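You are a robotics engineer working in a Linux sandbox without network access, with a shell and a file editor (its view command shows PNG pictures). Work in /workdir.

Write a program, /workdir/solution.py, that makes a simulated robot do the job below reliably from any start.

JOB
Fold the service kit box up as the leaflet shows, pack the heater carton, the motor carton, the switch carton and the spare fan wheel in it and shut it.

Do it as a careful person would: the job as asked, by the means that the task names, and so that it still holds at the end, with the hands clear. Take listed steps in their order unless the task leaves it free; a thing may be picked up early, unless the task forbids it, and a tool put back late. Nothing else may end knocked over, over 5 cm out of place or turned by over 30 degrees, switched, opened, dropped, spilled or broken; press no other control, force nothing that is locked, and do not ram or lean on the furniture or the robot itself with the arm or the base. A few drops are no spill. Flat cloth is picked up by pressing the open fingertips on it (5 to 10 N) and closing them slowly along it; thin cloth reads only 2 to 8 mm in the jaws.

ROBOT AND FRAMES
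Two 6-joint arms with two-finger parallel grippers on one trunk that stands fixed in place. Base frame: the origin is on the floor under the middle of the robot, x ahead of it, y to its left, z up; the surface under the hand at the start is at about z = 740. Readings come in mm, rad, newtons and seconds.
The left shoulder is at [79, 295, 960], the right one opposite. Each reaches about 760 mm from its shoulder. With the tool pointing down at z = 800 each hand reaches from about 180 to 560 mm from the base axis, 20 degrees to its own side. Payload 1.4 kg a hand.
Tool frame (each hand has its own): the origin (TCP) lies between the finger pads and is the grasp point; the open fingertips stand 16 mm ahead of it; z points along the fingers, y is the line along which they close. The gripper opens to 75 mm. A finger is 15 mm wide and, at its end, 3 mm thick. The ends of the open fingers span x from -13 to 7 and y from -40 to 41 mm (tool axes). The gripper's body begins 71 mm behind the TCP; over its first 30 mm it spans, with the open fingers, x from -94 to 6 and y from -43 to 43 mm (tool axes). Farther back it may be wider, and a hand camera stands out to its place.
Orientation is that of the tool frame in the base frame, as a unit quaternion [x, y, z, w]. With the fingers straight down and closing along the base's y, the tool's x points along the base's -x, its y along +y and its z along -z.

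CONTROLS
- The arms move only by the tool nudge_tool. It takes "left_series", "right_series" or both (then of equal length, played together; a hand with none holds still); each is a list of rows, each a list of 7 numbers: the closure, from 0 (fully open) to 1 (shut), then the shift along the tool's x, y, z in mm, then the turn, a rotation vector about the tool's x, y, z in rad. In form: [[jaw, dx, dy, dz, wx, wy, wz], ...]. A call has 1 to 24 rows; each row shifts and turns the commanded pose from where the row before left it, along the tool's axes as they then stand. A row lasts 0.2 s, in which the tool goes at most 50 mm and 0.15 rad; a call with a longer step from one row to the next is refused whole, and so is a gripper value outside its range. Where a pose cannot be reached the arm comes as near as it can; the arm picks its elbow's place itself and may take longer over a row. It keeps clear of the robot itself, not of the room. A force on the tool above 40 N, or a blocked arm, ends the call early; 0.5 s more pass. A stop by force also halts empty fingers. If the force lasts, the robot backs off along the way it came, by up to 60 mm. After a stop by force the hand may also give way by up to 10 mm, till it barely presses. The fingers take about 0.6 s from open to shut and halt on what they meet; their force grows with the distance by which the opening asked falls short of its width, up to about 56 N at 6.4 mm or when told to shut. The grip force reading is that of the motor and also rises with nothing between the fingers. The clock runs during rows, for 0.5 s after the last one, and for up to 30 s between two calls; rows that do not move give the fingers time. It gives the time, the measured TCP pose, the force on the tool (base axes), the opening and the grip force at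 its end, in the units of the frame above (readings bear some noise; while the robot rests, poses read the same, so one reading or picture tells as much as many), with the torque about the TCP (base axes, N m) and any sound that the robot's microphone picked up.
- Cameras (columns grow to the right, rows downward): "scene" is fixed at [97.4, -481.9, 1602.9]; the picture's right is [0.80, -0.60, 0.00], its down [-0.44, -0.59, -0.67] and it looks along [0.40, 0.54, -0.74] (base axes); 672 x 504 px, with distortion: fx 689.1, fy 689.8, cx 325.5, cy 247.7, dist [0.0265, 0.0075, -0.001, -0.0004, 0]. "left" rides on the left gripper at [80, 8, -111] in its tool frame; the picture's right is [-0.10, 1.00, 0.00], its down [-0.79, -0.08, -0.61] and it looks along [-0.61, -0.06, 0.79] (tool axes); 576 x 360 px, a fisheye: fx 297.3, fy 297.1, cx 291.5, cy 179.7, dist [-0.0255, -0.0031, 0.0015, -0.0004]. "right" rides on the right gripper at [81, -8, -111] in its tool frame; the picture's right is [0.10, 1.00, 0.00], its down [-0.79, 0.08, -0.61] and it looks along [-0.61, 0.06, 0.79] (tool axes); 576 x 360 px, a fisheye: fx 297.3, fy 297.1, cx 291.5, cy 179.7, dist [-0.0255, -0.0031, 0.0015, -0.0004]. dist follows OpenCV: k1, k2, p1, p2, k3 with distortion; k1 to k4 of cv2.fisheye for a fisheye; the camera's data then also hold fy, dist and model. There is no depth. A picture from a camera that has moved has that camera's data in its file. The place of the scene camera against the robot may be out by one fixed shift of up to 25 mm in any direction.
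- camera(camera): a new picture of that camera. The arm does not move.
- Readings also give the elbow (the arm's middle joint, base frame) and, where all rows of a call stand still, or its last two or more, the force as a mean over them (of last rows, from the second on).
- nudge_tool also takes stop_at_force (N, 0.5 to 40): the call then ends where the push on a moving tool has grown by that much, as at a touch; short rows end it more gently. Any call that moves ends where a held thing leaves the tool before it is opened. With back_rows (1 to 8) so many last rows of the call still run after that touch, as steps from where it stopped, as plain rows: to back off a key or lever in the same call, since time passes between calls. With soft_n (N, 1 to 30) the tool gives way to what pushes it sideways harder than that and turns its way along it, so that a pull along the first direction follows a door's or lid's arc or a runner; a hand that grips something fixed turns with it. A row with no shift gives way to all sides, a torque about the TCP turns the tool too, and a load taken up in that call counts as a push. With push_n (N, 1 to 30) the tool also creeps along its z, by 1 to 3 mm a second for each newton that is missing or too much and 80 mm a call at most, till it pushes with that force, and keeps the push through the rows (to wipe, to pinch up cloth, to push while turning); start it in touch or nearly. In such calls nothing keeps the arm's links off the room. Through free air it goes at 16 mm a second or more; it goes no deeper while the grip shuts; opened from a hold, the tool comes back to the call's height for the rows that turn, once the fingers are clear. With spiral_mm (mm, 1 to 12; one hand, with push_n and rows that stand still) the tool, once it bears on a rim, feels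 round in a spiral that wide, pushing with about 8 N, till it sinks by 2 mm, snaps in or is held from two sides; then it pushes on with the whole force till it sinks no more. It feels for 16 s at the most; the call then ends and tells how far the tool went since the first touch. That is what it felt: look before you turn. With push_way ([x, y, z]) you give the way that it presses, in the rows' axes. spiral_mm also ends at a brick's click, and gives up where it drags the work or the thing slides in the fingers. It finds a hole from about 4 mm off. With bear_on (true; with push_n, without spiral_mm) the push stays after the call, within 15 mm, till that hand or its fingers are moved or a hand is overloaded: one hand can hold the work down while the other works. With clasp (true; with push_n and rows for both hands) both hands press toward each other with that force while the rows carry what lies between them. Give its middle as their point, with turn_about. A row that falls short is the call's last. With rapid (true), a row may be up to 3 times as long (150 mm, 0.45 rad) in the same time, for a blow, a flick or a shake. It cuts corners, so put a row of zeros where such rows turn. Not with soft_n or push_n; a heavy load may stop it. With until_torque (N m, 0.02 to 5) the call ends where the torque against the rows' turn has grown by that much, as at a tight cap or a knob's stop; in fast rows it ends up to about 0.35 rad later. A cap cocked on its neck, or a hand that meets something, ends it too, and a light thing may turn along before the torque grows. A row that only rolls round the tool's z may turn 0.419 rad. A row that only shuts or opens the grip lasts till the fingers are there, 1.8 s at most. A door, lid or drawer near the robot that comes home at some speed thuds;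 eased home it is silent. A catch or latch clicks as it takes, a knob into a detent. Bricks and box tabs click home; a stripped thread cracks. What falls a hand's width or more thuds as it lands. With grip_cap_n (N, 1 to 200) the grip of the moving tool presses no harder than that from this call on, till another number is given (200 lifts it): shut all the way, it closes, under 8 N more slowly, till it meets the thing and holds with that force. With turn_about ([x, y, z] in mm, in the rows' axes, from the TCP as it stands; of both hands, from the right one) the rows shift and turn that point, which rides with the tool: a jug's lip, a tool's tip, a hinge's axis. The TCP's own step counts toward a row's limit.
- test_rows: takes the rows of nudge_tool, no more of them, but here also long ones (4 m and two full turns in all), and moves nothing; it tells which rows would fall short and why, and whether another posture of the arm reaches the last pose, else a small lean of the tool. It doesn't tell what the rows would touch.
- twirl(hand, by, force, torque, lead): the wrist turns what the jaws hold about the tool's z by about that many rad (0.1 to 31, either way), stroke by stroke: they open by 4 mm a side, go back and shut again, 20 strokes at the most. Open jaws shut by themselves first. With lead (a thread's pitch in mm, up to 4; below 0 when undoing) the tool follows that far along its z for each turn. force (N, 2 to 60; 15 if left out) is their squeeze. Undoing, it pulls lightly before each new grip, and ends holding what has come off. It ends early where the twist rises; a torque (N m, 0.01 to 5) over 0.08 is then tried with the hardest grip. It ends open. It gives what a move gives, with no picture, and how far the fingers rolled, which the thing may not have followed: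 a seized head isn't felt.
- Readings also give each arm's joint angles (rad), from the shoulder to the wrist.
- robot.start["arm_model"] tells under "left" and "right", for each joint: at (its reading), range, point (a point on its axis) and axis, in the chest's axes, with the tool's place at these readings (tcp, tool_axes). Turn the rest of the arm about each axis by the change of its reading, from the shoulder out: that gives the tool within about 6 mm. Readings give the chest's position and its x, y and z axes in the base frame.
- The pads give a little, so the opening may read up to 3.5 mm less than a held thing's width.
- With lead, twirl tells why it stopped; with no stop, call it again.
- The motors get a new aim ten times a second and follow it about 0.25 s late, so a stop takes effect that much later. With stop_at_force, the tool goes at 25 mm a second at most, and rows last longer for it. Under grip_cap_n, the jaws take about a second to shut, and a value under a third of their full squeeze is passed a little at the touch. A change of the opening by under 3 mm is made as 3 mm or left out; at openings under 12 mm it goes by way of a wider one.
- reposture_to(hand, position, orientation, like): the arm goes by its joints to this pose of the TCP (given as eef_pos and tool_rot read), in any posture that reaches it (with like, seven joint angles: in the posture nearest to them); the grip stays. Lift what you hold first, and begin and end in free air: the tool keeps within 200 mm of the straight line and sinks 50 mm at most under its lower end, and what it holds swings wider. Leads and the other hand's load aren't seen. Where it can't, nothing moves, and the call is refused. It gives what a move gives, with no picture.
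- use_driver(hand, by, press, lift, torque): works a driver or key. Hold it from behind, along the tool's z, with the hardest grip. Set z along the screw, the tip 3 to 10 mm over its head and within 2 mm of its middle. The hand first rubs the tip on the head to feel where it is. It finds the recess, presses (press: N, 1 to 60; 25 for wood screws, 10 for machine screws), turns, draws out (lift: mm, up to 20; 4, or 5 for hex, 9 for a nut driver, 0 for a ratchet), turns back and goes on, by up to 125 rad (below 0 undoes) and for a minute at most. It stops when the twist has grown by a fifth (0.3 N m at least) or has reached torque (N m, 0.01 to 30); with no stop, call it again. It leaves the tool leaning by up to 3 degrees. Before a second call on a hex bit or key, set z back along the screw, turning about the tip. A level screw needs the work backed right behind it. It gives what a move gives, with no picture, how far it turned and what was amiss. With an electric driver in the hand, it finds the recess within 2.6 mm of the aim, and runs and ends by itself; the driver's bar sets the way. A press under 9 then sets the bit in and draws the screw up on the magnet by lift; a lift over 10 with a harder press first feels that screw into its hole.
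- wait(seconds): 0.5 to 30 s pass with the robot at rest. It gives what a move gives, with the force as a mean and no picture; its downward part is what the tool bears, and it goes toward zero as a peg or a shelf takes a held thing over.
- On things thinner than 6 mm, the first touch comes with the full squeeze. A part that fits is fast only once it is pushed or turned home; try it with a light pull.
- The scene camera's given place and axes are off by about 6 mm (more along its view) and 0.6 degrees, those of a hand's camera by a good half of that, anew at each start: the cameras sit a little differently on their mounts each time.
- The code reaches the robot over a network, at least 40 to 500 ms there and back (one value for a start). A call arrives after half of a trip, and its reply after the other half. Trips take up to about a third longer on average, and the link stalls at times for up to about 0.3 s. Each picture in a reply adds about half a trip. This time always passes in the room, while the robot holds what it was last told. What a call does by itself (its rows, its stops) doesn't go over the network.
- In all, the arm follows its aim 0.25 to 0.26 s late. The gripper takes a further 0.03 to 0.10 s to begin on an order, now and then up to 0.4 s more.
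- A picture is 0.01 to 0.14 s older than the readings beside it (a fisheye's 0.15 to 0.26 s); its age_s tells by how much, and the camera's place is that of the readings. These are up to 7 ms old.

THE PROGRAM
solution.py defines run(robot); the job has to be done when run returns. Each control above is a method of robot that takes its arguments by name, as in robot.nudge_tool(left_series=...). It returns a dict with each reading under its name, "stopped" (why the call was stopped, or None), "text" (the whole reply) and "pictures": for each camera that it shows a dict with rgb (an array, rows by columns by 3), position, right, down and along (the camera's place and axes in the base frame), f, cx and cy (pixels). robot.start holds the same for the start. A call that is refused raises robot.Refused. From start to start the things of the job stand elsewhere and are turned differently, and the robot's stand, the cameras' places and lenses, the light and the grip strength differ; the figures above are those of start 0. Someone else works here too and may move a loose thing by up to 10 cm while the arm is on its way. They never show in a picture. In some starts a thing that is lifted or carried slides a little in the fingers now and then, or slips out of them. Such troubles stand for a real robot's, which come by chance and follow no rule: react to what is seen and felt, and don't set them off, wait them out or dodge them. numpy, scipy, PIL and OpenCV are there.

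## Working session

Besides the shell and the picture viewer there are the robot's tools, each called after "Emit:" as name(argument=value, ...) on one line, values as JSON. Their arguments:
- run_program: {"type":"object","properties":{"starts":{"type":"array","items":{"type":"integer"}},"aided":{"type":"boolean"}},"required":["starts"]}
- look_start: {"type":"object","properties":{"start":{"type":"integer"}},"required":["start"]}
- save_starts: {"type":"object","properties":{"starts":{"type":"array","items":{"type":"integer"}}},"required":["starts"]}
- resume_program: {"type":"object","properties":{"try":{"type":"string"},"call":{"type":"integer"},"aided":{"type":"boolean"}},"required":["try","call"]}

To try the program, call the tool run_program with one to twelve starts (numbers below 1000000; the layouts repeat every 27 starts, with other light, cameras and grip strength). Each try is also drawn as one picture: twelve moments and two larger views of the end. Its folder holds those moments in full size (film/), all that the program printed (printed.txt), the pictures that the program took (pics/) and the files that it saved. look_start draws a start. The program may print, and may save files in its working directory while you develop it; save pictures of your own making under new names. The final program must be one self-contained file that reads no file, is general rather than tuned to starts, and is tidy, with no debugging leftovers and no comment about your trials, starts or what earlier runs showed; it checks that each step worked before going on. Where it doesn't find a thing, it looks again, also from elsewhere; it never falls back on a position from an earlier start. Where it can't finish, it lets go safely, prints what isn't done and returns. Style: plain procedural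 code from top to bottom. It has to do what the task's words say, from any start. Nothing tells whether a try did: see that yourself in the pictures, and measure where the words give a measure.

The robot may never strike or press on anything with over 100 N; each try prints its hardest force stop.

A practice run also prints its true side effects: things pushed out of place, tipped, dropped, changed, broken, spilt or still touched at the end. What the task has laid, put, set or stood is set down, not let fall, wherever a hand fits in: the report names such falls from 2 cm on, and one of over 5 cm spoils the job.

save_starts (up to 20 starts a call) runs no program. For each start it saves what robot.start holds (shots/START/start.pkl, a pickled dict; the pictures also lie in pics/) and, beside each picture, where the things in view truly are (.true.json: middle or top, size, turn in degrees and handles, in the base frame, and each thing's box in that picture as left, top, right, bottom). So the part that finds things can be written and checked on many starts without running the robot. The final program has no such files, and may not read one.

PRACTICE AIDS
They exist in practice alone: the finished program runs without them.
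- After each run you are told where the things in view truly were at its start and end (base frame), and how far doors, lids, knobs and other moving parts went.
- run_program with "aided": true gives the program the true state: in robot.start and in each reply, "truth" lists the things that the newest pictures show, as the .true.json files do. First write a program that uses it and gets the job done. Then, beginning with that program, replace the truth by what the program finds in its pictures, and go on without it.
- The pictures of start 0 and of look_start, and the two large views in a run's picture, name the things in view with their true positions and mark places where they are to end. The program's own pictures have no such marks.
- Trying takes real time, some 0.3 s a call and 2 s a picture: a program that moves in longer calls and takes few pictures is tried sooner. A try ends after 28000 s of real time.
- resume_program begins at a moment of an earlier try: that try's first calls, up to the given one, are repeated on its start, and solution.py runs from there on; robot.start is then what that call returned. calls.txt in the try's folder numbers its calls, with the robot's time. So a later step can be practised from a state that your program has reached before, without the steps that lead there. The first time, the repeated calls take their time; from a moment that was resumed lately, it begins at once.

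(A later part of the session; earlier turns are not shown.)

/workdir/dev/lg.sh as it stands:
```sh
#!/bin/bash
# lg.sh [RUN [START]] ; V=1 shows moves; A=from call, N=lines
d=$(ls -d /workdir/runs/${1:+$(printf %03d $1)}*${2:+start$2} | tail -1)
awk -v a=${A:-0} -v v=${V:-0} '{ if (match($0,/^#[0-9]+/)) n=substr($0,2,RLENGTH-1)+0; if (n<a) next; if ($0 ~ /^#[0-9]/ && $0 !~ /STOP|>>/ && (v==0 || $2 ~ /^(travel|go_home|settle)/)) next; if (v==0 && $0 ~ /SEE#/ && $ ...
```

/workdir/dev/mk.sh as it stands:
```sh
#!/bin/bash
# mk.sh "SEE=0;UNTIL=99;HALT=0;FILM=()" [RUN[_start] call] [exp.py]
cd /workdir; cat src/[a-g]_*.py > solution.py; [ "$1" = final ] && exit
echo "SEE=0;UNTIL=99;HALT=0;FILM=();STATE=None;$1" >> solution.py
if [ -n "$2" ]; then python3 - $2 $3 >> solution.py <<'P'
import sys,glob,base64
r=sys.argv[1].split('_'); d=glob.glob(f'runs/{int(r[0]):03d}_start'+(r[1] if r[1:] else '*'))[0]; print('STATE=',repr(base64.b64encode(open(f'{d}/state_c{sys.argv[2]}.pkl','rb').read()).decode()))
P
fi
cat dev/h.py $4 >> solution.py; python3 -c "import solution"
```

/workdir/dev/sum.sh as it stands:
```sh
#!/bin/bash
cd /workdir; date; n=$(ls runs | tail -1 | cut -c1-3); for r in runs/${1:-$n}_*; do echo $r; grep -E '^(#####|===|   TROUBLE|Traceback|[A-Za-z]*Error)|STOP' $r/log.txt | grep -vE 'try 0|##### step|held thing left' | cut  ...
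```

View /workdir/v/end_a.png

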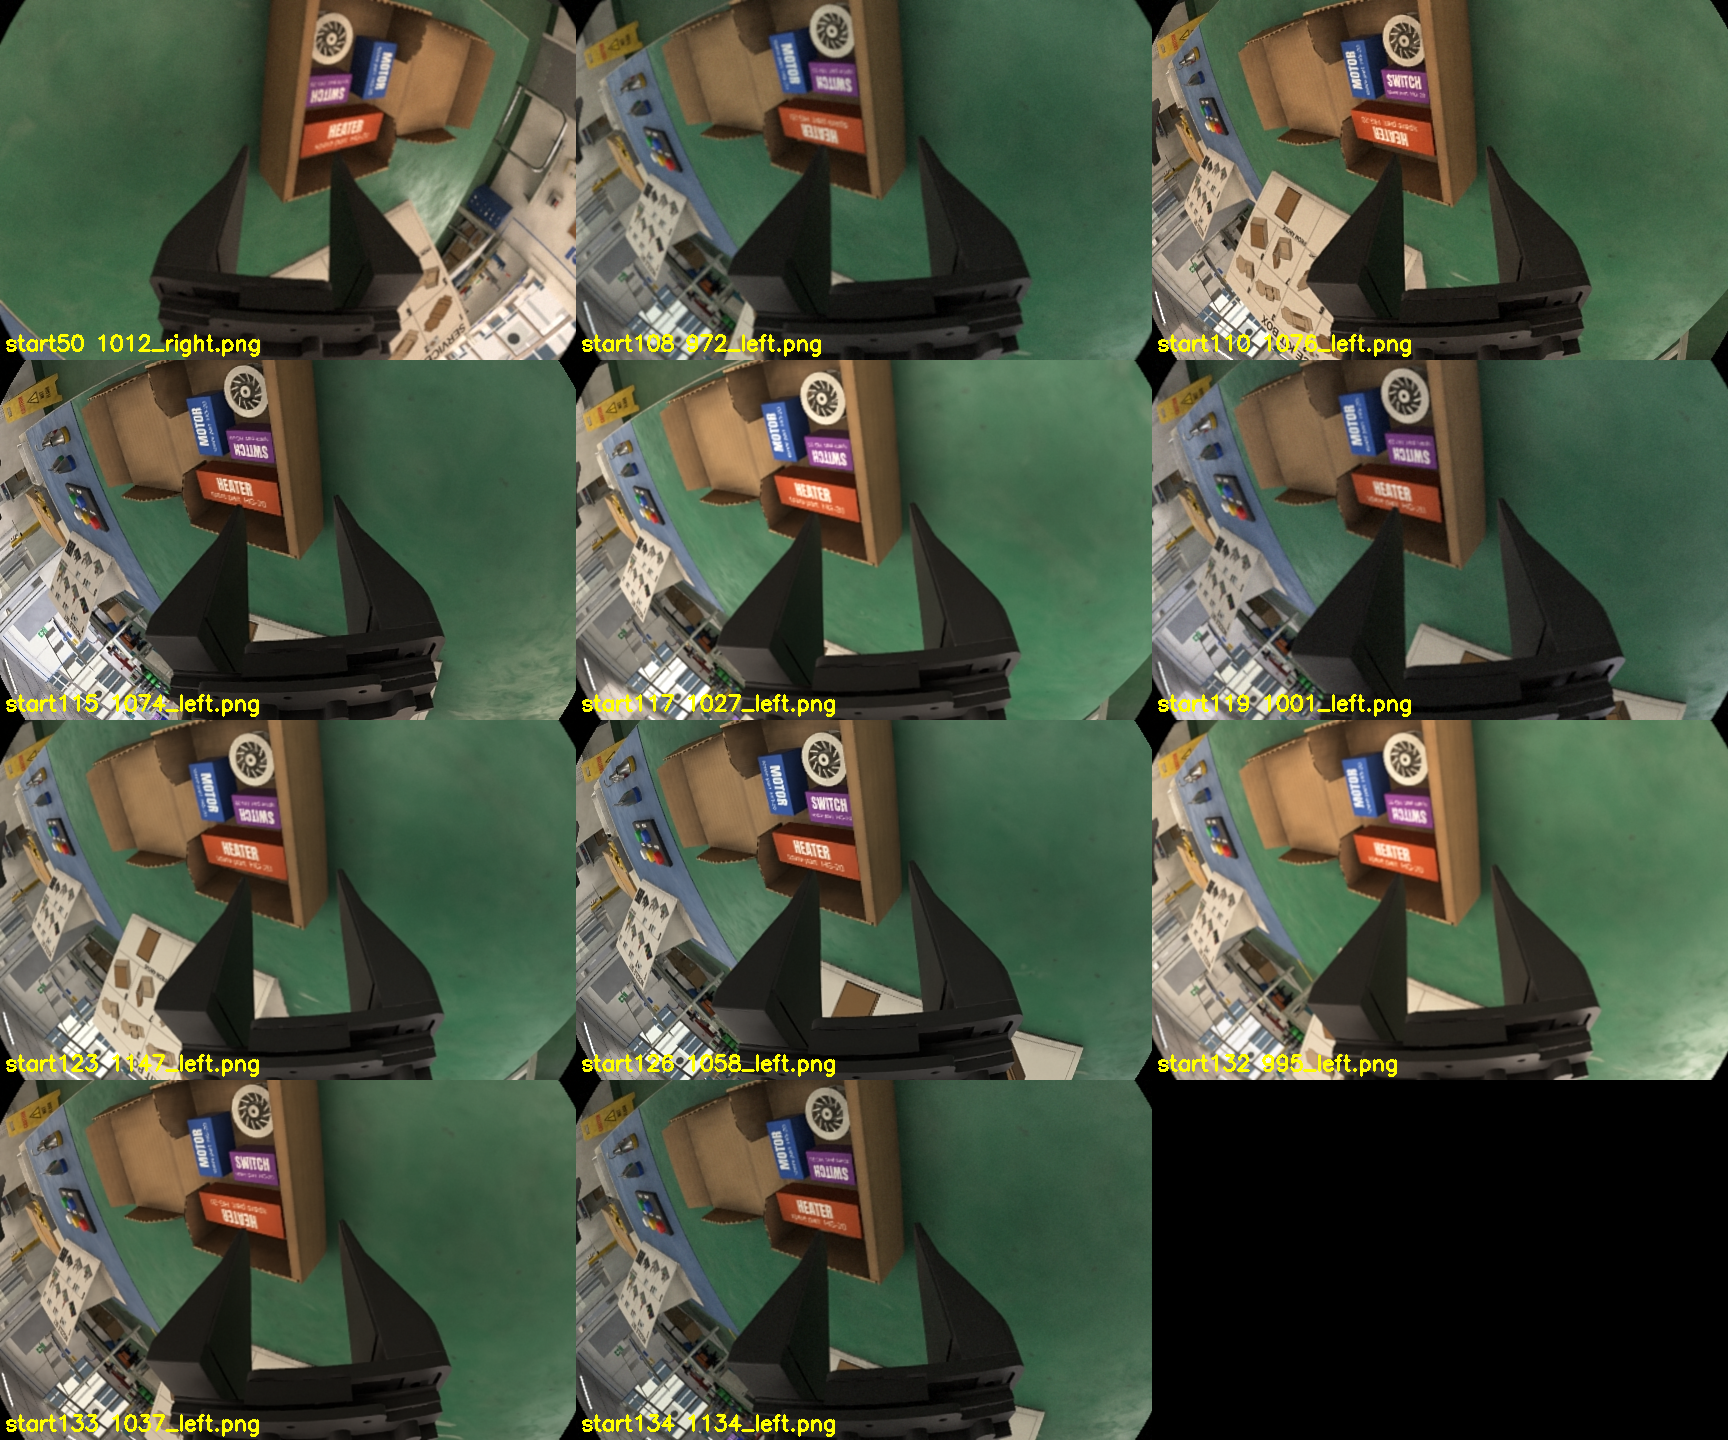

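View /workdir/v/end_b.png

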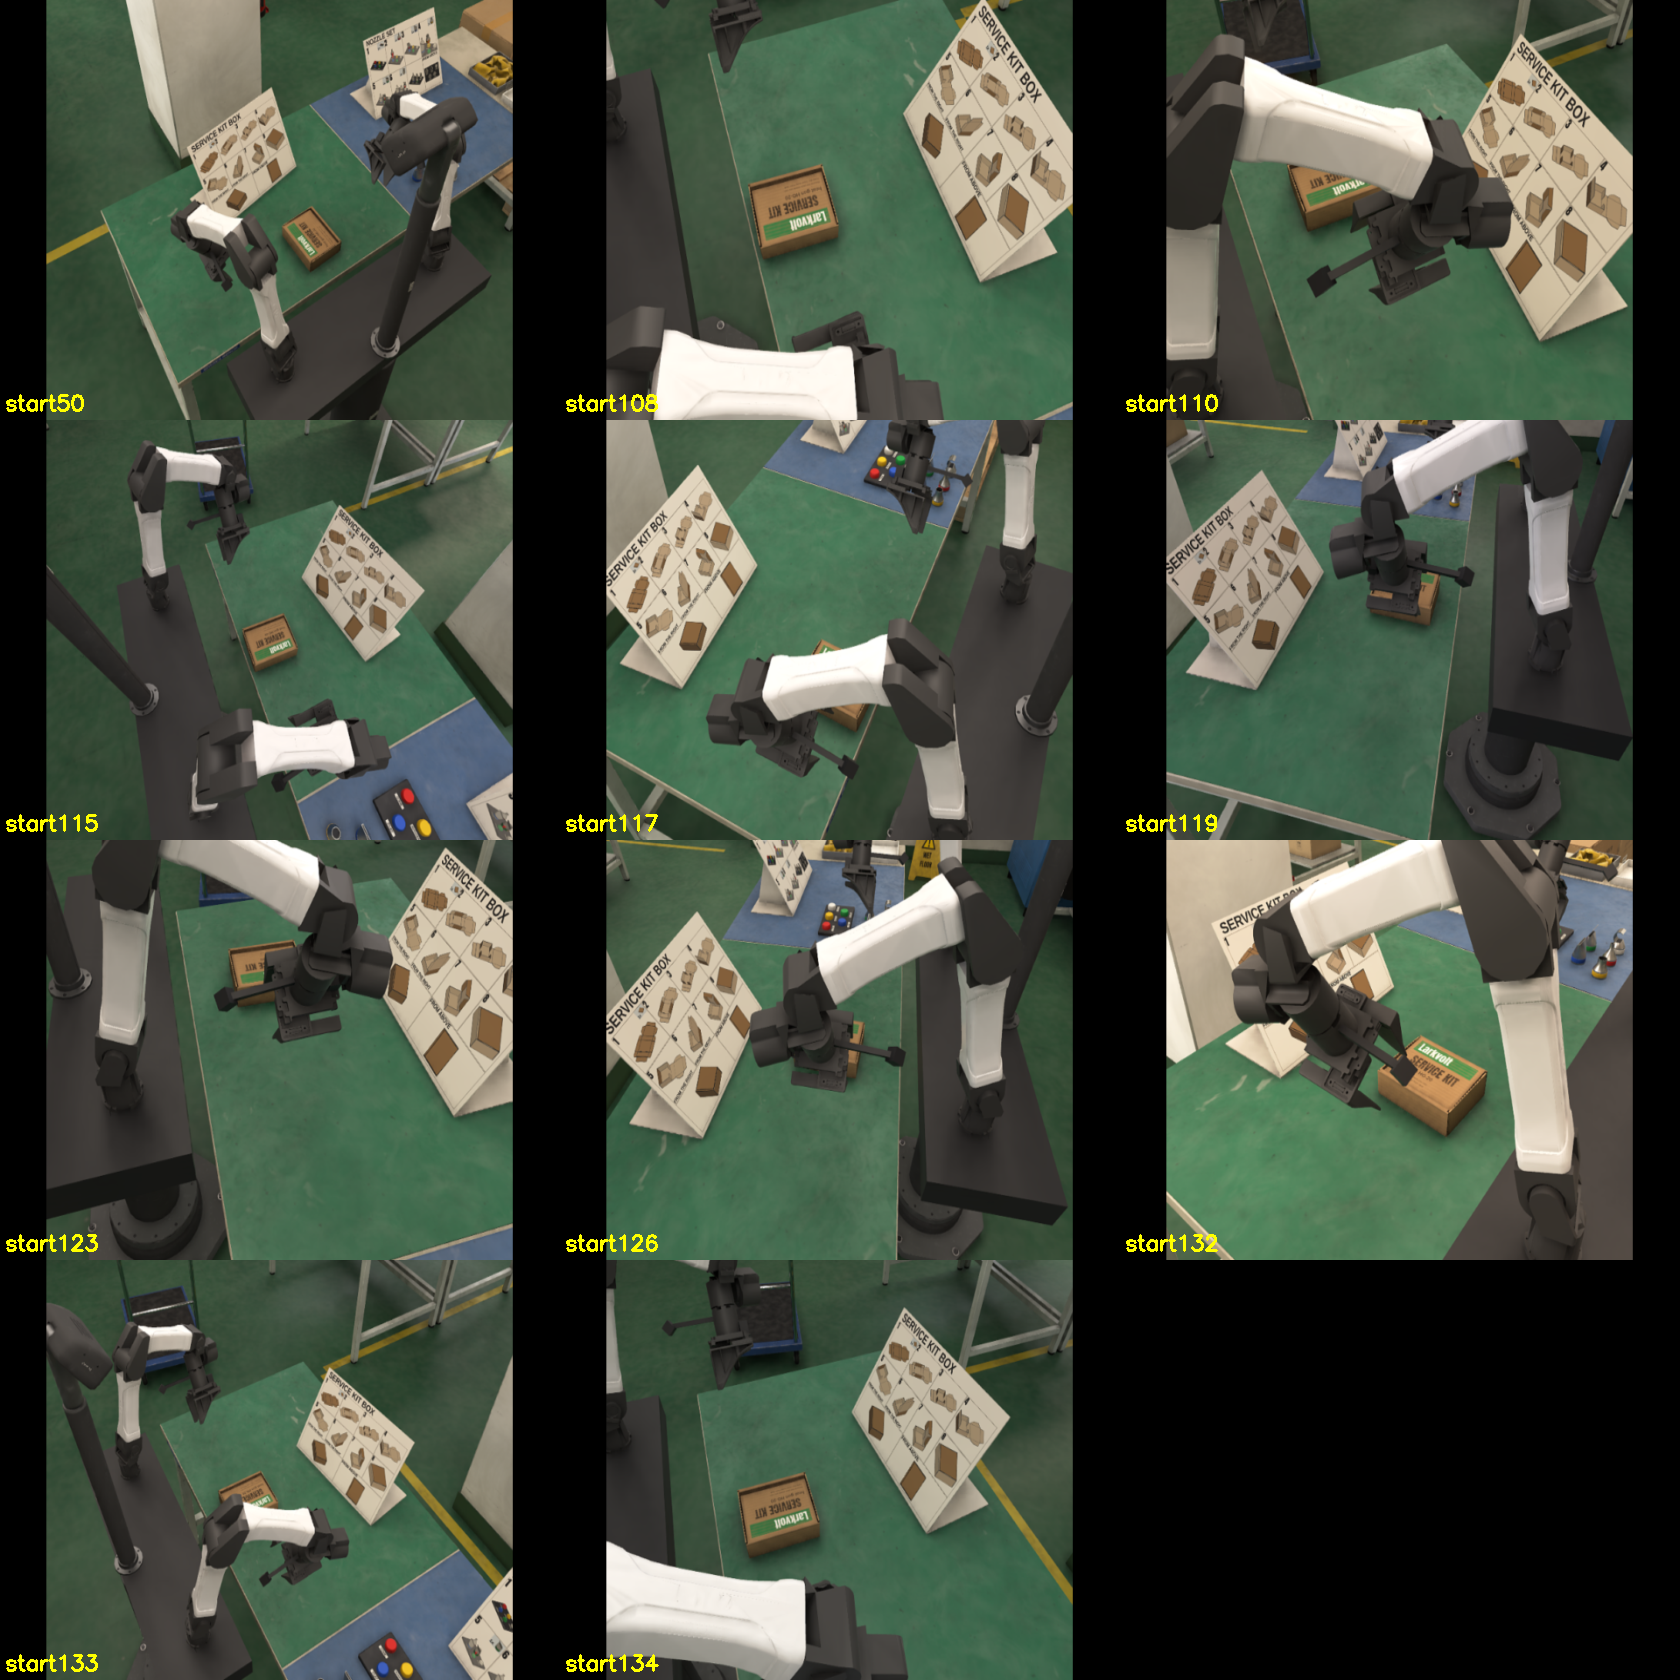

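```bash
cd /workdir; cp solution.py /workdir/dev/solution_124.py; V=1 A=955 N=30 W=170 dev/lg.sh 119 22 | grep -E "tuck_flap|press_lid|click" | tail -9; dev/mk.sh "SEE=2;HALT=0;UNTIL=6;FILM=()"
```

```text
#965 tuck_flap<shut_lid l:1,49,54 e1,0,2 F-1,5,9 o60 g1 r:1,-49,60 e2,2,-3 F-1,-3,-1 | lid=57 flap=111
#966 tuck_flap<shut_lid l:1,46,48 e1,-1,2 F1,5,12 o60 g2 r:1,-51,47 e2,3,-5 F0,-3,-2 | lid=63
#967 tuck_flap<shut_lid l:1,51,33 e1,3,-10 F2,3,12 o60 g2 r:1,-58,44 e3,0,-7 F2,-1,0 | back=87 lid=88 flap=106 NBE=90 FBE=89
#968 tuck_flap<shut_lid l:1,51,33 e1,4,-9 F-2,1,14 o60 g3 r:0,-59,44 e3,-1,-8 F1,0,1
#969 tuck_flap<shut_lid l:1,53,30 e1,6,-13 F1,2,9 o60 g2 r:3,-112,77 e3,0,-4 F-1,0,-1 | lid=95 flap=84
#970 press_lid<tuck_flap l:1,54,32 e1,8,-9 F1,2,9 o60 g2
#971 press_lid<tuck_flap l:-1,49,111 e-1,3,-18 F5,4,-1 o60 g0
#972 press_lid<tuck_flap l:-1,49,123 e-1,3,-6 F4,2,-2 o60 g0
   SEE#982 review<press_lid 402,-62,94 back=88 lid=90 err [1.2, 0.6, -1.0] lid=90/95 NBE=97/90 NW=82/89
```

Emit:
run_program(starts=[123,126,134,115,110,116], aided=true)

```text
start 123: the program ran to its end; ended at 938 s after 522 calls; force stops 0; side effects: none; picture: runs/125_start123/film.png
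truly, at the start (base frame, mm): service kit box middle [455.0, -31.0, 741.0], turned 157.0 degrees; heater carton middle [677.0, 142.0, 753.0], turned -161.0 degrees; service kit box inside top [454.0, -33.0, 743.0], turned 157.0 degrees; motor carton middle [319.0, 290.0, 753.0], turned -105.0 degrees; switch carton middle [545.0, -570.0, 751.0], turned -120.0 degrees; spare fan wheel middle [292.0, -404.0, 748.0], turned -169.0 degrees; service kit box lid middle [384.0, -199.0, 741.0], turned to -0.0 degrees (shut 90.0, open 0.0); service kit box right lid wing middle [291.0, -163.0, 741.0], turned to 0.0 degrees (shut 90.0, open 0.0); service kit box lid flap middle [352.0, -277.0, 741.0], turned to 0.0 degrees (shut 90.0, open 0.0); service kit box back wall middle [419.0, -118.0, 741.0], turned to -0.0 degrees (shut 90.0, open 0.0); service kit box right back ear middle [317.0, -74.0, 741.0], turned to 0.0 degrees (shut 90.0, open 0.0); service kit box left lid wing middle [476.0, -241.0, 741.0], turned to 0.0 degrees (shut 90.0, open 0.0); service kit box left back ear middle [521.0, -160.0, 741.0], turned to 0.0 degrees (shut 90.0, open 0.0); service kit box right side middle [353.0, 12.0, 741.0], turned to -0.0 degrees (shut 90.0, open 0.0); service kit box left side middle [558.0, -75.0, 741.0], turned to -0.0 degrees (shut 90.0, open 0.0); service kit box front wall middle [492.0, 55.0, 741.0], turned to -0.0 degrees (shut 90.0, open 0.0)
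truly, at the end (base frame, mm): service kit box middle [399.0, 41.0, 742.0], turned -173.0 degrees; heater carton middle [677.0, 142.0, 753.0], turned -161.0 degrees; service kit box inside top [399.0, 39.0, 743.0], turned -173.0 degrees; motor carton middle [319.0, 290.0, 753.0], turned -105.0 degrees; switch carton middle [545.0, -570.0, 751.0], turned -120.0 degrees; spare fan wheel middle [292.0, -404.0, 748.0], turned -169.0 degrees; service kit box lid flap middle [429.0, -224.0, 742.0], turned to 0.0 degrees (shut 90.0, open 0.0); service kit box wall top middle [391.0, 106.0, 791.0], turned to 87.2 degrees (shut 90.0, open 0.0); service kit box right lid wing middle [320.0, -155.0, 742.0], turned to 0.1 degrees (shut 90.0, open 0.0); service kit box front wall middle [391.0, 110.0, 766.0], turned to 89.4 degrees (shut 90.0, open 0.0); service kit box inner wall middle [392.0, 103.0, 767.0], turned to 92.0 degrees (shut 90.0, open 0.0); service kit box lid middle [420.0, -140.0, 742.0], turned to -0.0 degrees (shut 90.0, open 0.0); service kit box right side middle [312.0, 31.0, 766.0], turned to 89.0 degrees (shut 90.0, open 0.0); service kit box right back ear middle [347.0, -29.0, 766.0], turned to 95.2 degrees (shut 90.0, open 0.0); service kit box left lid wing middle [520.0, -132.0, 742.0], turned to 0.3 degrees (shut 90.0, open 0.0); service kit box back wall middle [410.0, -52.0, 742.0], turned to 0.0 degrees (shut 90.0, open 0.0)
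truly, parts that move: service kit box lid turns from 90 (shut) to 0 (open) degrees: -0 at the start, -0.1 to 0.2 on the way, -0 at the end; service kit box right lid wing turns from 90 (shut) to 0 (open) degrees: 0 at the start, 0 to 0.1 on the way, 0.1 at the end; service kit box lid flap turns from 90 (shut) to 0 (open) degrees: 0 at the start, 0 to 0 on the way, 0 at the end; service kit box back wall turns from 90 (shut) to 0 (open) degrees: -0 at the start, -1.1 to 3.5 on the way, 0 at the end; service kit box right back ear turns from 90 (shut) to 0 (open) degrees: 0 at the start, -0.7 to 172 on the way, 95.2 at the end; service kit box left lid wing turns from 90 (shut) to 0 (open) degrees: 0 at the start, 0 to 0.3 on the way, 0.3 at the end; service kit box left back ear turns from 90 (shut) to 0 (open) degrees: 0 at the start, -1.3 to 160.9 on the way, 91.1 at the end; service kit box right side turns from 90 (shut) to 0 (open) degrees: -0 at the start, -0 to 123.7 on the way, 89 at the end

start 126: the program ran to its end; ended at 1111 s after 611 calls; force stops 0; side effects: none; picture: runs/125_start126/film.png
truly, at the start (base frame, mm): service kit box middle [337.0, 145.0, 741.0], turned 139.0 degrees; heater carton middle [315.0, 459.0, 753.0], turned -169.0 degrees; service kit box inside top [336.0, 143.0, 743.0], turned 139.0 degrees; motor carton middle [564.0, 453.0, 753.0], turned 35.0 degrees; switch carton middle [408.0, -160.0, 751.0], turned -38.0 degrees; spare fan wheel middle [532.0, -163.0, 748.0], turned 121.0 degrees; service kit box left lid wing middle [293.0, -61.0, 741.0], turned to 0.0 degrees (shut 90.0, open 0.0); service kit box lid middle [219.0, 6.0, 741.0], turned to -0.0 degrees (shut 90.0, open 0.0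); service kit box left back ear middle [361.0, 2.0, 741.0], turned to 0.0 degrees (shut 90.0, open 0.0); service kit box back wall middle [276.0, 74.0, 741.0], turned to -0.0 degrees (shut 90.0, open 0.0); service kit box lid flap middle [164.0, -57.0, 741.0], turned to 0.0 degrees (shut 90.0, open 0.0); service kit box right lid wing middle [140.0, 70.0, 741.0], turned to 0.0 degrees (shut 90.0, open 0.0); service kit box left side middle [422.0, 72.0, 741.0], turned to -0.0 degrees (shut 90.0, open 0.0); service kit box right back ear middle [192.0, 146.0, 741.0], turned to 0.0 degrees (shut 90.0, open 0.0); service kit box right front ear middle [315.0, 289.0, 741.0], turned to -0.0 degrees (shut 90.0, open 0.0); service kit box right side middle [253.0, 217.0, 741.0], turned to 0.0 degrees (shut 90.0, open 0.0)
truly, at the end (base frame, mm): service kit box middle [401.0, 37.0, 742.0], turned -172.0 degrees; heater carton middle [315.0, 459.0, 753.0], turned -169.0 degrees; service kit box inside top [401.0, 35.0, 743.0], turned -172.0 degrees; motor carton middle [564.0, 453.0, 753.0], turned 35.0 degrees; switch carton middle [492.0, -348.0, 751.0], turned 0.0 degrees; spare fan wheel middle [384.0, -349.0, 748.0], turned 106.0 degrees; service kit box lid flap middle [438.0, -227.0, 742.0], turned to 0.0 degrees (shut 90.0, open 0.0); service kit box right lid wing middle [327.0, -161.0, 742.0], turned to 0.2 degrees (shut 90.0, open 0.0); service kit box wall top middle [392.0, 102.0, 791.0], turned to 88.5 degrees (shut 90.0, open 0.0); service kit box front wall middle [391.0, 105.0, 766.0], turned to 89.4 degrees (shut 90.0, open 0.0); service kit box lid middle [426.0, -144.0, 741.0], turned to -0.0 degrees (shut 90.0, open 0.0); service kit box inner wall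 middle [392.0, 98.0, 767.0], turned to 90.7 degrees (shut 90.0, open 0.0); yellow banded nozzle middle [270.0, -500.0, 763.0], turned -90.0 degrees; blue banded nozzle middle [345.0, -540.0, 767.0], turned -90.0 degrees; service kit box right back ear middle [351.0, -33.0, 766.0], turned to 97.4 degrees (shut 90.0, open 0.0); service kit box back wall middle [414.0, -56.0, 742.0], turned to 0.0 degrees (shut 90.0, open 0.0)
truly, parts that move: service kit box left lid wing turns from 90 (shut) to 0 (open) degrees: 0 at the start, 0 to 0.1 on the way, 0.1 at the end; service kit box lid turns from 90 (shut) to 0 (open) degrees: -0 at the start, -0.3 to 0.2 on the way, -0 at the end; service kit box left back ear turns from 90 (shut) to 0 (open) degrees: 0 at the start, -1.3 to 162.5 on the way, 92.3 at the end; service kit box back wall turns from 90 (shut) to 0 (open) degrees: -0 at the start, -3.2 to 3.2 on the way, 0 at the end; service kit box lid flap turns from 90 (shut) to 0 (open) degrees: 0 at the start, 0 to 0 on the way, 0 at the end; service kit box right lid wing turns from 90 (shut) to 0 (open) degrees: 0 at the start, 0 to 0.2 on the way, 0.2 at the end; service kit box left side turns from 90 (shut) to 0 (open) degrees: -0 at the start, -0 to 134.6 on the way, 89.1 at the end; service kit box right back ear turns from 90 (shut) to 0 (open) degrees: 0 at the start, -3.1 to 172 on the way, 97.4 at the end
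Could not move the spare fan wheel out of the way this time: the spare fan wheel is no longer there

start 134: the program ran to its end; ended at 1296 s after 727 calls; force stops 1, the hardest at 40 N; side effects: none; picture: runs/125_start134/film.png
truly, at the start (base frame, mm): service kit box middle [411.0, 146.0, 741.0], turned -173.0 degrees; heater carton middle [345.0, 362.0, 753.0], turned -177.0 degrees; service kit box inside top [411.0, 144.0, 743.0], turned -173.0 degrees; motor carton middle [616.0, 331.0, 753.0], turned -78.0 degrees; switch carton middle [382.0, -192.0, 751.0], turned -148.0 degrees; spare fan wheel middle [296.0, -179.0, 748.0], turned 173.0 degrees; service kit box right back ear middle [312.0, 40.0, 741.0], turned to 0.0 degrees (shut 90.0, open 0.0); service kit box right lid wing middle [334.0, -50.0, 741.0], turned to 0.0 degrees (shut 90.0, open 0.0); service kit box right side middle [301.0, 133.0, 741.0], turned to 0.0 degrees (shut 90.0, open 0.0); service kit box right front ear middle [289.0, 227.0, 741.0], turned to -0.0 degrees (shut 90.0, open 0.0); service kit box lid middle [433.0, -35.0, 741.0], turned to -0.0 degrees (shut 90.0, open 0.0); service kit box back wall middle [422.0, 53.0, 741.0], turned to -0.0 degrees (shut 90.0, open 0.0); service kit box wall top middle [396.0, 267.0, 741.0], turned to -0.0 degrees (shut 90.0, open 0.0); service kit box front wall middle [400.0, 239.0, 741.0], turned to -0.0 degrees (shut 90.0, open 0.0); service kit box inner wall middle [393.0, 294.0, 741.0], turned to -0.0 degrees (shut 90.0, open 0.0); service kit box lid flap middle [443.0, -118.0, 741.0], turned to 0.0 degrees (shut 90.0, open 0.0)
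truly, at the end (base frame, mm): service kit box middle [400.0, 39.0, 741.0], turned -173.0 degrees; heater carton middle [434.0, 450.0, 753.0], turned 180.0 degrees; service kit box inside top [400.0, 37.0, 743.0], turned -173.0 degrees; motor carton middle [616.0, 331.0, 753.0], turned -78.0 degrees; switch carton middle [487.0, -349.0, 751.0], turned 180.0 degrees; spare fan wheel middle [378.0, -349.0, 748.0], turned 175.0 degrees; service kit box lid flap middle [434.0, -226.0, 741.0], turned to 0.0 degrees (shut 90.0, open 0.0); service kit box right lid wing middle [324.0, -158.0, 742.0], turned to 0.1 degrees (shut 90.0, open 0.0); service kit box wall top middle [392.0, 104.0, 791.0], turned to 89.6 degrees (shut 90.0, open 0.0); service kit box front wall middle [391.0, 107.0, 766.0], turned to 89.4 degrees (shut 90.0, open 0.0); service kit box right front ear middle [334.0, 97.0, 766.0], turned to 89.6 degrees (shut 90.0, open 0.0); service kit box inner wall middle [392.0, 100.0, 766.0], turned to 89.6 degrees (shut 90.0, open 0.0); service kit box lid middle [423.0, -142.0, 742.0], turned to -0.0 degrees (shut 90.0, open 0.0); service kit box right back ear middle [349.0, -32.0, 766.0], turned to 95.1 degrees (shut 90.0, open 0.0); yellow banded nozzle middle [320.0, -550.0, 763.0], turned -90.0 degrees; service kit box right side middle [314.0, 27.0, 766.0], turned to 89.1 degrees (shut 90.0, open 0.0)
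truly, parts that move: service kit box right back ear turns from 90 (shut) to 0 (open) degrees: 0 at the start, -1 to 172 on the way, 95.1 at the end; service kit box right lid wing turns from 90 (shut) to 0 (open) degrees: 0 at the start, 0 to 0.1 on the way, 0.1 at the end; service kit box right side turns from 90 (shut) to 0 (open) degrees: 0 at the start, 0 to 121.8 on the way, 89.1 at the end; service kit box right front ear turns from 90 (shut) to 0 (open) degrees: -0 at the start, -0.9 to 149.3 on the way, 89.6 at the end; service kit box lid turns from 90 (shut) to 0 (open) degrees: -0 at the start, -0.4 to 0.1 on the way, -0 at the end; service kit box back wall turns from 90 (shut) to 0 (open) degrees: -0 at the start, -1.5 to 3.3 on the way, 0 at the end; service kit box wall top turns from 90 (shut) to 0 (open) degrees: -0 at the start, -0.3 to 90.3 on the way, 89.6 at the end; service kit box front wall turns from 90 (shut) to 0 (open) degrees: -0 at the start, -0.4 to 94.6 on the way, 89.4 at the end
Could not fold the near side this time: stopped in row 6 (left hand): the force on the tool passed its limit at 40 N (the readings are from after the stop); the commanded pose is now the measured one
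Could not lock the front wall this time: the inner wall did not come down

start 115: the program ran to its end; ended at 1240 s after 700 calls; force stops 0; side effects: none; picture: runs/125_start115/film.png
truly, at the start (base frame, mm): service kit box middle [468.0, 103.0, 741.0], turned -165.0 degrees; heater carton middle [442.0, 449.0, 753.0], turned -112.0 degrees; service kit box inside top [468.0, 102.0, 743.0], turned -165.0 degrees; motor carton middle [761.0, 452.0, 753.0], turned -88.0 degrees; switch carton middle [412.0, -212.0, 751.0], turned -134.0 degrees; spare fan wheel middle [377.0, -316.0, 748.0], turned 142.0 degrees; service kit box right back ear middle [386.0, -16.0, 741.0], turned to 0.0 degrees (shut 90.0, open 0.0); service kit box right side middle [361.0, 74.0, 741.0], turned to -0.0 degrees (shut 90.0, open 0.0); service kit box right lid wing middle [420.0, -102.0, 741.0], turned to 0.0 degrees (shut 90.0, open 0.0); service kit box right front ear middle [336.0, 165.0, 741.0], turned to -0.0 degrees (shut 90.0, open 0.0); service kit box back wall middle [493.0, 13.0, 741.0], turned to -0.0 degrees (shut 90.0, open 0.0); service kit box lid middle [516.0, -73.0, 741.0], turned to -0.0 degrees (shut 90.0, open 0.0); service kit box lid flap middle [538.0, -154.0, 741.0], turned to 0.0 degrees (shut 90.0, open 0.0); service kit box front wall middle [443.0, 194.0, 741.0], turned to -0.0 degrees (shut 90.0, open 0.0); service kit box wall top middle [436.0, 221.0, 741.0], turned to -0.0 degrees (shut 90.0, open 0.0); service kit box inner wall middle [429.0, 247.0, 741.0], turned to 0.0 degrees (shut 90.0, open 0.0)
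truly, at the end (base frame, mm): service kit box middle [400.0, 36.0, 742.0], turned -172.0 degrees; heater carton middle [442.0, 449.0, 753.0], turned -112.0 degrees; service kit box inside top [400.0, 34.0, 743.0], turned -172.0 degrees; motor carton middle [761.0, 452.0, 753.0], turned -88.0 degrees; switch carton middle [491.0, -351.0, 751.0], turned 180.0 degrees; spare fan wheel middle [603.0, -303.0, 748.0], turned 141.0 degrees; service kit box lid flap middle [436.0, -228.0, 742.0], turned to 0.0 degrees (shut 90.0, open 0.0); service kit box right lid wing middle [325.0, -161.0, 742.0], turned to 0.4 degrees (shut 90.0, open 0.0); service kit box wall top middle [391.0, 101.0, 791.0], turned to 88.8 degrees (shut 90.0, open 0.0); service kit box front wall middle [391.0, 105.0, 766.0], turned to 89.4 degrees (shut 90.0, open 0.0); service kit box lid middle [424.0, -145.0, 742.0], turned to -0.0 degrees (shut 90.0, open 0.0); service kit box inner wall middle [392.0, 98.0, 767.0], turned to 90.4 degrees (shut 90.0, open 0.0); yellow banded nozzle middle [370.0, -500.0, 763.0], turned -90.0 degrees; service kit box right back ear middle [349.0, -34.0, 766.0], turned to 96.4 degrees (shut 90.0, open 0.0); service kit box right side middle [314.0, 24.0, 766.0], turned to 89.1 degrees (shut 90.0, open 0.0); service kit box back wall middle [413.0, -57.0, 742.0], turned to 0.0 degrees (shut 90.0, open 0.0)
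truly, parts that move: service kit box right back ear turns from 90 (shut) to 0 (open) degrees: 0 at the start, -0.6 to 172 on the way, 96.4 at the end; service kit box right side turns from 90 (shut) to 0 (open) degrees: -0 at the start, -0 to 125.9 on the way, 89.1 at the end; service kit box right lid wing turns from 90 (shut) to 0 (open) degrees: 0 at the start, 0 to 0.4 on the way, 0.4 at the end; service kit box right front ear turns from 90 (shut) to 0 (open) degrees: -0 at the start, -0.6 to 152.8 on the way, 89.6 at the end; service kit box back wall turns from 90 (shut) to 0 (open) degrees: -0 at the start, -2.5 to 4.3 on the way, 0 at the end; service kit box lid turns from 90 (shut) to 0 (open) degrees: -0 at the start, -0.5 to 0.1 on the way, -0 at the end; service kit box lid flap turns from 90 (shut) to 0 (open) degrees: 0 at the start, 0 to 0 on the way, 0 at the end; service kit box front wall turns from 90 (shut) to 0 (open) degrees: -0 at the start, -0.4 to 93.5 on the way, 89.4 at the end
Could not fold the far side this time: stopped in row 24 (left hand): the arm was blocked (hand on something outside); the commanded pose is now the measured one
Could not lock the front wall this time: the inner wall did not come down

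start 110: the program ran to its end; ended at 1223 s after 606 calls; force stops 0; side effects: none; picture: runs/125_start110/film.png
truly, at the start (base frame, mm): service kit box middle [456.0, -67.0, 741.0], turned -170.0 degrees; heater carton middle [696.0, 70.0, 753.0], turned -30.0 degrees; service kit box inside top [456.0, -69.0, 743.0], turned -170.0 degrees; motor carton middle [268.0, 73.0, 753.0], turned 128.0 degrees; switch carton middle [260.0, -146.0, 751.0], turned -55.0 degrees; spare fan wheel middle [301.0, -318.0, 748.0], turned -27.0 degrees; service kit box right front ear middle [330.0, 8.0, 741.0], turned to -0.0 degrees (shut 90.0, open 0.0); service kit box right back ear middle [362.0, -177.0, 741.0], turned to 0.0 degrees (shut 90.0, open 0.0); service kit box right side middle [346.0, -86.0, 741.0], turned to -0.0 degrees (shut 90.0, open 0.0); service kit box inner wall middle [431.0, 80.0, 741.0], turned to 0.0 degrees (shut 90.0, open 0.0); service kit box wall top middle [435.0, 53.0, 741.0], turned to -0.0 degrees (shut 90.0, open 0.0); service kit box front wall middle [440.0, 26.0, 741.0], turned to -0.0 degrees (shut 90.0, open 0.0); service kit box right lid wing middle [388.0, -266.0, 741.0], turned to 0.0 degrees (shut 90.0, open 0.0); service kit box back wall middle [471.0, -159.0, 741.0], turned to -0.0 degrees (shut 90.0, open 0.0); service kit box lid middle [486.0, -247.0, 741.0], turned to -0.0 degrees (shut 90.0, open 0.0); service kit box left front ear middle [549.0, 45.0, 741.0], turned to -0.0 degrees (shut 90.0, open 0.0)
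truly, at the end (base frame, mm): service kit box middle [387.0, 33.0, 742.0], turned -171.0 degrees; heater carton middle [696.0, 70.0, 753.0], turned -30.0 degrees; service kit box inside top [388.0, 31.0, 743.0], turned -171.0 degrees; motor carton middle [434.0, 300.0, 753.0], turned 180.0 degrees; switch carton middle [382.0, -448.0, 751.0], turned -1.0 degrees; spare fan wheel middle [301.0, -318.0, 748.0], turned -27.0 degrees; service kit box lid flap middle [430.0, -230.0, 742.0], turned to -0.1 degrees (shut 90.0, open 0.0); service kit box right lid wing middle [318.0, -166.0, 742.0], turned to 0.5 degrees (shut 90.0, open 0.0); service kit box wall top middle [377.0, 98.0, 791.0], turned to 87.7 degrees (shut 90.0, open 0.0); service kit box lid middle [416.0, -147.0, 742.0], turned to 0.0 degrees (shut 90.0, open 0.0); service kit box front wall middle [376.0, 101.0, 766.0], turned to 89.4 degrees (shut 90.0, open 0.0); service kit box inner wall middle [377.0, 94.0, 767.0], turned to 91.4 degrees (shut 90.0, open 0.0); service kit box right back ear middle [338.0, -38.0, 766.0], turned to 97.9 degrees (shut 90.0, open 0.0); service kit box back wall middle [402.0, -60.0, 741.0], turned to -0.0 degrees (shut 90.0, open 0.0); service kit box left lid wing middle [516.0, -134.0, 742.0], turned to 1.4 degrees (shut 90.0, open 0.0); service kit box right side middle [302.0, 19.0, 766.0], turned to 89.1 degrees (shut 90.0, open 0.0)
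truly, parts that move: service kit box right front ear turns from 90 (shut) to 0 (open) degrees: -0 at the start, -0.8 to 153.6 on the way, 89.6 at the end; service kit box right back ear turns from 90 (shut) to 0 (open) degrees: 0 at the start, -0.8 to 172 on the way, 97.9 at the end; service kit box right side turns from 90 (shut) to 0 (open) degrees: -0 at the start, -0 to 123.4 on the way, 89.1 at the end; service kit box inner wall turns from 90 (shut) to 0 (open) degrees: 0 at the start, 0 to 122.8 on the way, 91.4 at the end; service kit box wall top turns from 90 (shut) to 0 (open) degrees: -0 at the start, -0.8 to 89.3 on the way, 87.7 at the end; service kit box front wall turns from 90 (shut) to 0 (open) degrees: -0 at the start, -0.1 to 90.6 on the way, 89.4 at the end; service kit box right lid wing turns from 90 (shut) to 0 (open) degrees: 0 at the start, 0 to 0.5 on the way, 0.5 at the end; service kit box back wall turns from 90 (shut) to 0 (open) degrees: -0 at the start, -2 to 3.1 on the way, -0 at the end
Could not fold the far side this time: stopped in row 24 (right hand): the arm was blocked (hand on something outside); the commanded pose is now the measured one

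start 116: the program ran to its end; ended at 980 s after 578 calls; force stops 0; side effects: none; picture: runs/125_start116/film.png
truly, at the start (base frame, mm): service kit box middle [424.0, 187.0, 741.0], turned 26.0 degrees; heater carton middle [595.0, 535.0, 753.0], turned -94.0 degrees; service kit box inside top [423.0, 188.0, 743.0], turned 26.0 degrees; motor carton middle [645.0, 148.0, 753.0], turned -15.0 degrees; switch carton middle [486.0, -314.0, 751.0], turned 115.0 degrees; spare fan wheel middle [346.0, -251.0, 748.0], turned 64.0 degrees; service kit box left back ear middle [283.0, 221.0, 741.0], turned to 0.0 degrees (shut 90.0, open 0.0); service kit box back wall middle [382.0, 271.0, 741.0], turned to -0.0 degrees (shut 90.0, open 0.0); service kit box left side middle [324.0, 138.0, 741.0], turned to 0.0 degrees (shut 90.0, open 0.0); service kit box left lid wing middle [252.0, 309.0, 741.0], turned to 0.0 degrees (shut 90.0, open 0.0); service kit box lid middle [343.0, 350.0, 741.0], turned to -0.0 degrees (shut 90.0, open 0.0); service kit box left front ear middle [366.0, 53.0, 741.0], turned to -0.0 degrees (shut 90.0, open 0.0); service kit box right back ear middle [482.0, 319.0, 741.0], turned to 0.0 degrees (shut 90.0, open 0.0); service kit box front wall middle [465.0, 103.0, 741.0], turned to -0.0 degrees (shut 90.0, open 0.0); service kit box lid flap middle [306.0, 426.0, 741.0], turned to 0.0 degrees (shut 90.0, open 0.0); service kit box right side middle [523.0, 236.0, 741.0], turned to -0.0 degrees (shut 90.0, open 0.0)
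truly, at the end (base frame, mm): service kit box middle [396.0, -38.0, 742.0], turned -8.0 degrees; heater carton middle [595.0, 535.0, 753.0], turned -94.0 degrees; service kit box inside top [396.0, -36.0, 743.0], turned -8.0 degrees; motor carton middle [600.0, 348.0, 753.0], turned -1.0 degrees; switch carton middle [486.0, -314.0, 751.0], turned 115.0 degrees; spare fan wheel middle [385.0, -351.0, 748.0], turned 67.0 degrees; service kit box lid flap middle [434.0, 226.0, 741.0], turned to 0.0 degrees (shut 90.0, open 0.0); service kit box left lid wing middle [323.0, 160.0, 742.0], turned to 0.1 degrees (shut 90.0, open 0.0); service kit box wall top middle [386.0, -103.0, 791.0], turned to 88.9 degrees (shut 90.0, open 0.0); service kit box front wall middle [386.0, -106.0, 766.0], turned to 89.4 degrees (shut 90.0, open 0.0); service kit box inner wall middle [387.0, -99.0, 766.0], turned to 90.3 degrees (shut 90.0, open 0.0); service kit box lid middle [422.0, 143.0, 742.0], turned to -0.0 degrees (shut 90.0, open 0.0); yellow banded nozzle middle [320.0, -500.0, 763.0], turned -90.0 degrees; blue banded nozzle middle [395.0, -540.0, 767.0], turned -90.0 degrees; service kit box left back ear middle [346.0, 33.0, 766.0], turned to 96.5 degrees (shut 90.0, open 0.0); service kit box left side middle [310.0, -25.0, 766.0], turned to 89.1 degrees (shut 90.0, open 0.0)
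truly, parts that move: service kit box left back ear turns from 90 (shut) to 0 (open) degrees: 0 at the start, -2.8 to 172 on the way, 96.5 at the end; service kit box back wall turns from 90 (shut) to 0 (open) degrees: -0 at the start, -2.6 to 4 on the way, 0 at the end; service kit box left side turns from 90 (shut) to 0 (open) degrees: 0 at the start, 0 to 129.2 on the way, 89.1 at the end; service kit box left lid wing turns from 90 (shut) to 0 (open) degrees: 0 at the start, 0 to 0.1 on the way, 0.1 at the end; service kit box lid turns from 90 (shut) to 0 (open) degrees: -0 at the start, -0.5 to 0.2 on the way, -0 at the end; service kit box left front ear turns from 90 (shut) to 0 (open) degrees: -0 at the start, -2.7 to 157.2 on the way, 89.6 at the end; service kit box right back ear turns from 90 (shut) to 0 (open) degrees: 0 at the start, -1.1 to 161.7 on the way, 90.6 at the end; service kit box front wall turns from 90 (shut) to 0 (open) degrees: -0 at the start, -0.1 to 92.2 on the way, 89.4 at the end
```

```bash
cd /workdir; cp dev/solution_124.py solution.py; dev/sum.sh 125
```

```text
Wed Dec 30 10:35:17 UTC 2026
runs/125_start110
#243 ratchet:1377<raise_side r:-109,33,23 e-6,-2,0 F0,1,0 o44 g0 | FS=12 STOP stopped in row 24 (right hand): the arm was blocked 
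   TROUBLE stopped in row 24 (right hand): the arm was blocked (hand on something outside); the commanded pose is now the measured
=== fold the far side try 1 (call 255, step 3)
##### END 606 t=1223
runs/125_start115
#121 ratchet:1377<raise_side l:-112,-32,21 e-10,3,-2 F1,-2,1 o42 g0 | FS=10 STOP stopped in row 24 (left hand): the arm was blocke
   TROUBLE stopped in row 24 (left hand): the arm was blocked (hand on something outside); the commanded pose is now the measured 
=== fold the far side try 1 (call 129, step 2)
   TROUBLE the inner wall did not come down
=== lock the front wall try 1 (call 564, step 5)
##### END 700 t=1240
runs/125_start116
##### END 578 t=980
runs/125_start123
##### END 522 t=938
runs/125_start126
   TROUBLE the spare fan wheel is no longer there
=== move the spare fan wheel out of the way try 1 (call 105, step 1)
=== move the spare fan wheel out of the way try 2 (call 123, step 1)
##### END 611 t=1110
runs/125_start134
#152 ratchet:1377<raise_side l:113,-38,8 e6,-3,-9 F0,1,0 o44 g0 |  STOP stopped in row 6 (left hand): the force on the tool passed
   TROUBLE stopped in row 6 (left hand): the force on the tool passed its limit at 40 N (the readings are from after the stop); th
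=== fold the near side try 1 (call 160, step 2)
   TROUBLE the inner wall did not come down
=== lock the front wall try 1 (call 567, step 5)
##### END 727 t=1296
```

```bash
cd /workdir; md5sum solution.py; for s in 115 134; do echo == $s; n=$(grep -n "TROUBLE the inner" runs/125_start$s/log.txt | cut -d: -f1); sed -n "$((n-15)),$((n))p" runs/125_start$s/log.txt | sed -E 's/ r:[^|]*//; s/:[0-9]+<[a-z_]*//' | cut -c1-120; done; echo == 123 ok; grep -E "tip_inner" runs/125_start123/log.txt | sed -E 's/ r:[^|]*//; s/:[0-9]+<[a-z_]*//' | cut -c1-120
```

```text
c44c9a6091d71ad78e7fd3bd1cef84d3  solution.py
== 115
#538 tip_inner_wall l:57,-56,64 e-2,2,-2 F-1,-1,1 o45 g1 | front=89 top=3 inner=49 NFE=89
#539 tip_inner_wall l:57,-57,64 e-4,3,-3 F-2,0,0 o45 g0 | 
#540 tip_inner_wall l:58,-54,60 e-3,3,-2 F-2,-1,0 o45 g0 | top=5 inner=60
#541 tip_inner_wall l:58,-54,60 e-3,3,-2 F0,-2,2 o45 g0 | 
#542 tip_inner_wall l:58,-53,57 e-2,2,1 F1,-3,4 o42 g1 | inner=71
#543 tip_inner_wall l:58,-52,55 e-2,2,1 F3,-3,4 o42 g1 | front=91 top=7 inner=73 NFE=91
#544 tip_inner_wall l:58,-51,51 e-2,3,0 F1,-1,6 o39 g0 | top=9 inner=83 NFE=93 FFE=93
#545 tip_inner_wall l:58,-53,45 e-3,1,-3 F2,1,9 o39 g2 | inner=96 NS=80 NFE=91 FS=80 FFE=92
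#546 tip_inner_wall l:57,-55,37 e-3,-3,-8 F3,-1,15 o39 g0 | top=14 inner=104 NS=82 FS=82
#547 tip_inner_wall l:63,-50,32 e1,-1,-8 F-1,1,1 o38 g3 | top=19 inner=113 NS=84 NFE=90 FS=84 FFE=90 STOP stopped in row
#548 tip_inner_wall l:61,-49,29 e0,0,-11 F0,0,1 o38 g2| top=17 inner=116 FBE=77 STOP stopped in row 6 (left hand): the h
#549 tip_inner_wall l:49,-51,2 e-12,-2,-38 F2,0,9 o38 g2| inner=121
#550 tip_inner_wall l:49,-51,2 e-12,-2,-38 F2,1,9 o38 g2| 
#551 tip_inner_wall l:50,-52,5 e-8,1,-26 F2,2,-7 o36 g29 | top=11 inner=127 NS=86
#552 roll_front_wall l:49,-53,4 e-9,7,-18 F0,7,0 o36 g46 | top=9 inner=130 FS=86
   TROUBLE the inner wall did not come down
== 134
#541 tip_inner_wall l:56,-58,63 e-3,0,-3 F0,-1,1 o43 g1 | front=89 top=4 inner=50 NS=75 NFE=90 FFE=90
#542 tip_inner_wall l:57,-58,63 e-4,1,-4 F-4,0,-1 o43 g0 | 
#543 tip_inner_wall l:58,-54,60 e-4,1,-3 F-2,-2,1 o43 g0 | front=91 top=6 inner=59 NFE=94 FFE=94
#544 tip_inner_wall l:58,-54,60 e-4,1,-3 F-1,-2,0 o43 g0 | 
#545 tip_inner_wall l:57,-53,58 e-5,1,1 F3,-4,4 o40 g0 | top=7 inner=69 NS=76 NFE=96 FFE=97
#546 tip_inner_wall l:57,-52,57 e-6,1,2 F0,-2,5 o40 g0 | inner=72
#547 tip_inner_wall l:57,-52,54 e-6,0,3 F-1,-2,8 o40 g0 | top=9 inner=80 NS=78
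#548 tip_inner_wall l:56,-53,51 e-8,-2,3 F0,-2,14 o40 g0 | inner=86
#549 tip_inner_wall l:56,-54,46 e-9,-5,1 F-2,-3,19 o40 g0 | inner=95 NS=81 FS=81 FFE=96
#550 tip_inner_wall l:62,-51,27 e-5,-4,-13 F-1,1,0 o38 g4 | top=23 inner=113 NS=84 NFE=90 FS=84 FFE=90 STOP stopped in r
#551 tip_inner_wall l:61,-50,25 e-6,-4,-15 F0,0,0 o38 g2| top=21 inner=116 STOP stopped in row 6 (left hand): the held t
#552 tip_inner_wall l:52,-52,3 e-14,-5,-37 F2,0,9 o38 g2| front=90 top=18 inner=120
#553 tip_inner_wall l:52,-52,3 e-14,-5,-37 F1,-1,9 o38 g2| 
#554 tip_inner_wall l:52,-55,6 e-6,-2,-25 F1,3,-8 o36 g30 | top=12 inner=126
#555 roll_front_wall l:51,-56,4 e-7,4,-18 F-1,6,0 o35 g47 | top=10 inner=129 NS=86 FS=86
   TROUBLE the inner wall did not come down
== 123 ok
#430 tip_inner_wall l:56,-61,64 e-3,1,-3 F-3,-2,1 o44 g0 | front=90 inner=37 NFE=91 FFE=91
#431 tip_inner_wall l:58,-62,64 e-3,1,-4 F-3,-1,0 o44 g0 | top=6
#432 tip_inner_wall l:58,-57,61 e-3,2,-2 F3,-3,3 o44 g0 | top=10 inner=46 NFE=97 FFE=98
#433 tip_inner_wall l:58,-57,61 e-3,2,-1 F-1,-1,2 o44 g0 | NS=77
#434 tip_inner_wall l:58,-54,57 e-3,3,1 F3,-3,4 o41 g1 | front=93 top=14 inner=60 NFE=101 FFE=101
#435 tip_inner_wall l:58,-54,56 e-3,5,3 F0,-1,5 o41 g0 | inner=62
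#436 tip_inner_wall l:58,-54,55 e-4,5,4 F1,-2,7 o41 g1 | inner=70
#437 tip_inner_wall l:57,-55,52 e-4,5,4 F0,0,14 o38 g1 | top=11 inner=80 NS=79
#438 tip_inner_wall l:57,-55,50 e-5,5,5 F0,-1,20 o38 g1 | inner=85
#439 tip_inner_wall l:57,-57,63 e-2,1,-4 F-5,-1,0 o44 g1 | front=87 top=3 inner=54 NFE=89 FFE=89
#440 tip_inner_wall l:57,-58,63 e-3,2,-5 F-2,-1,-1 o44 g0 | 
#441 tip_inner_wall l:58,-54,60 e-2,1,-5 F0,-1,1 o44 g1 | front=89 inner=63
#442 tip_inner_wall l:59,-54,61 e-2,1,-4 F-4,-2,0 o44 g0 | 
#443 tip_inner_wall l:59,-53,55 e-1,1,-3 F6,-3,3 o41 g0 | top=7 inner=77
#444 tip_inner_wall l:59,-52,54 e0,1,-3 F4,-3,2 o41 g0 | 
#445 tip_inner_wall l:58,-52,47 e-1,1,-4 F3,-1,4 o41 g1 | front=91 top=9 inner=90 NFE=91 FFE=91
#446 tip_inner_wall l:57,-52,43 e-1,-1,-5 F1,0,10 o38 g1 | inner=99 NS=81 FS=81
#447 tip_inner_wall l:57,-54,37 e-2,-3,-8 F1,0,15 o38 g0 | top=15 inner=106 NS=82 FS=82
#448 tip_inner_wall l:60,-50,27 e0,-1,-13 F-2,1,0 o40 g2 | front=89 top=21 inner=113 NS=85 NFE=90 FS=84 FFE=90 STOP stop
#449 tip_inner_wall l:59,-51,26 e-1,-3,-14 F1,-1,2 o36 g4| inner=117 STOP stopped in row 1 (left hand): the held thing l
#450 tip_inner_wall l:50,-51,3 e-9,-3,-37 F0,2,9 o36 g2| inner=121
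#451 tip_inner_wall l:50,-51,3 e-9,-3,-37 F1,2,8 o36 g2| 
#452 tip_inner_wall l:52,-52,6 e-6,2,-26 F-1,4,-7 o35 g16 | top=16 inner=125
```

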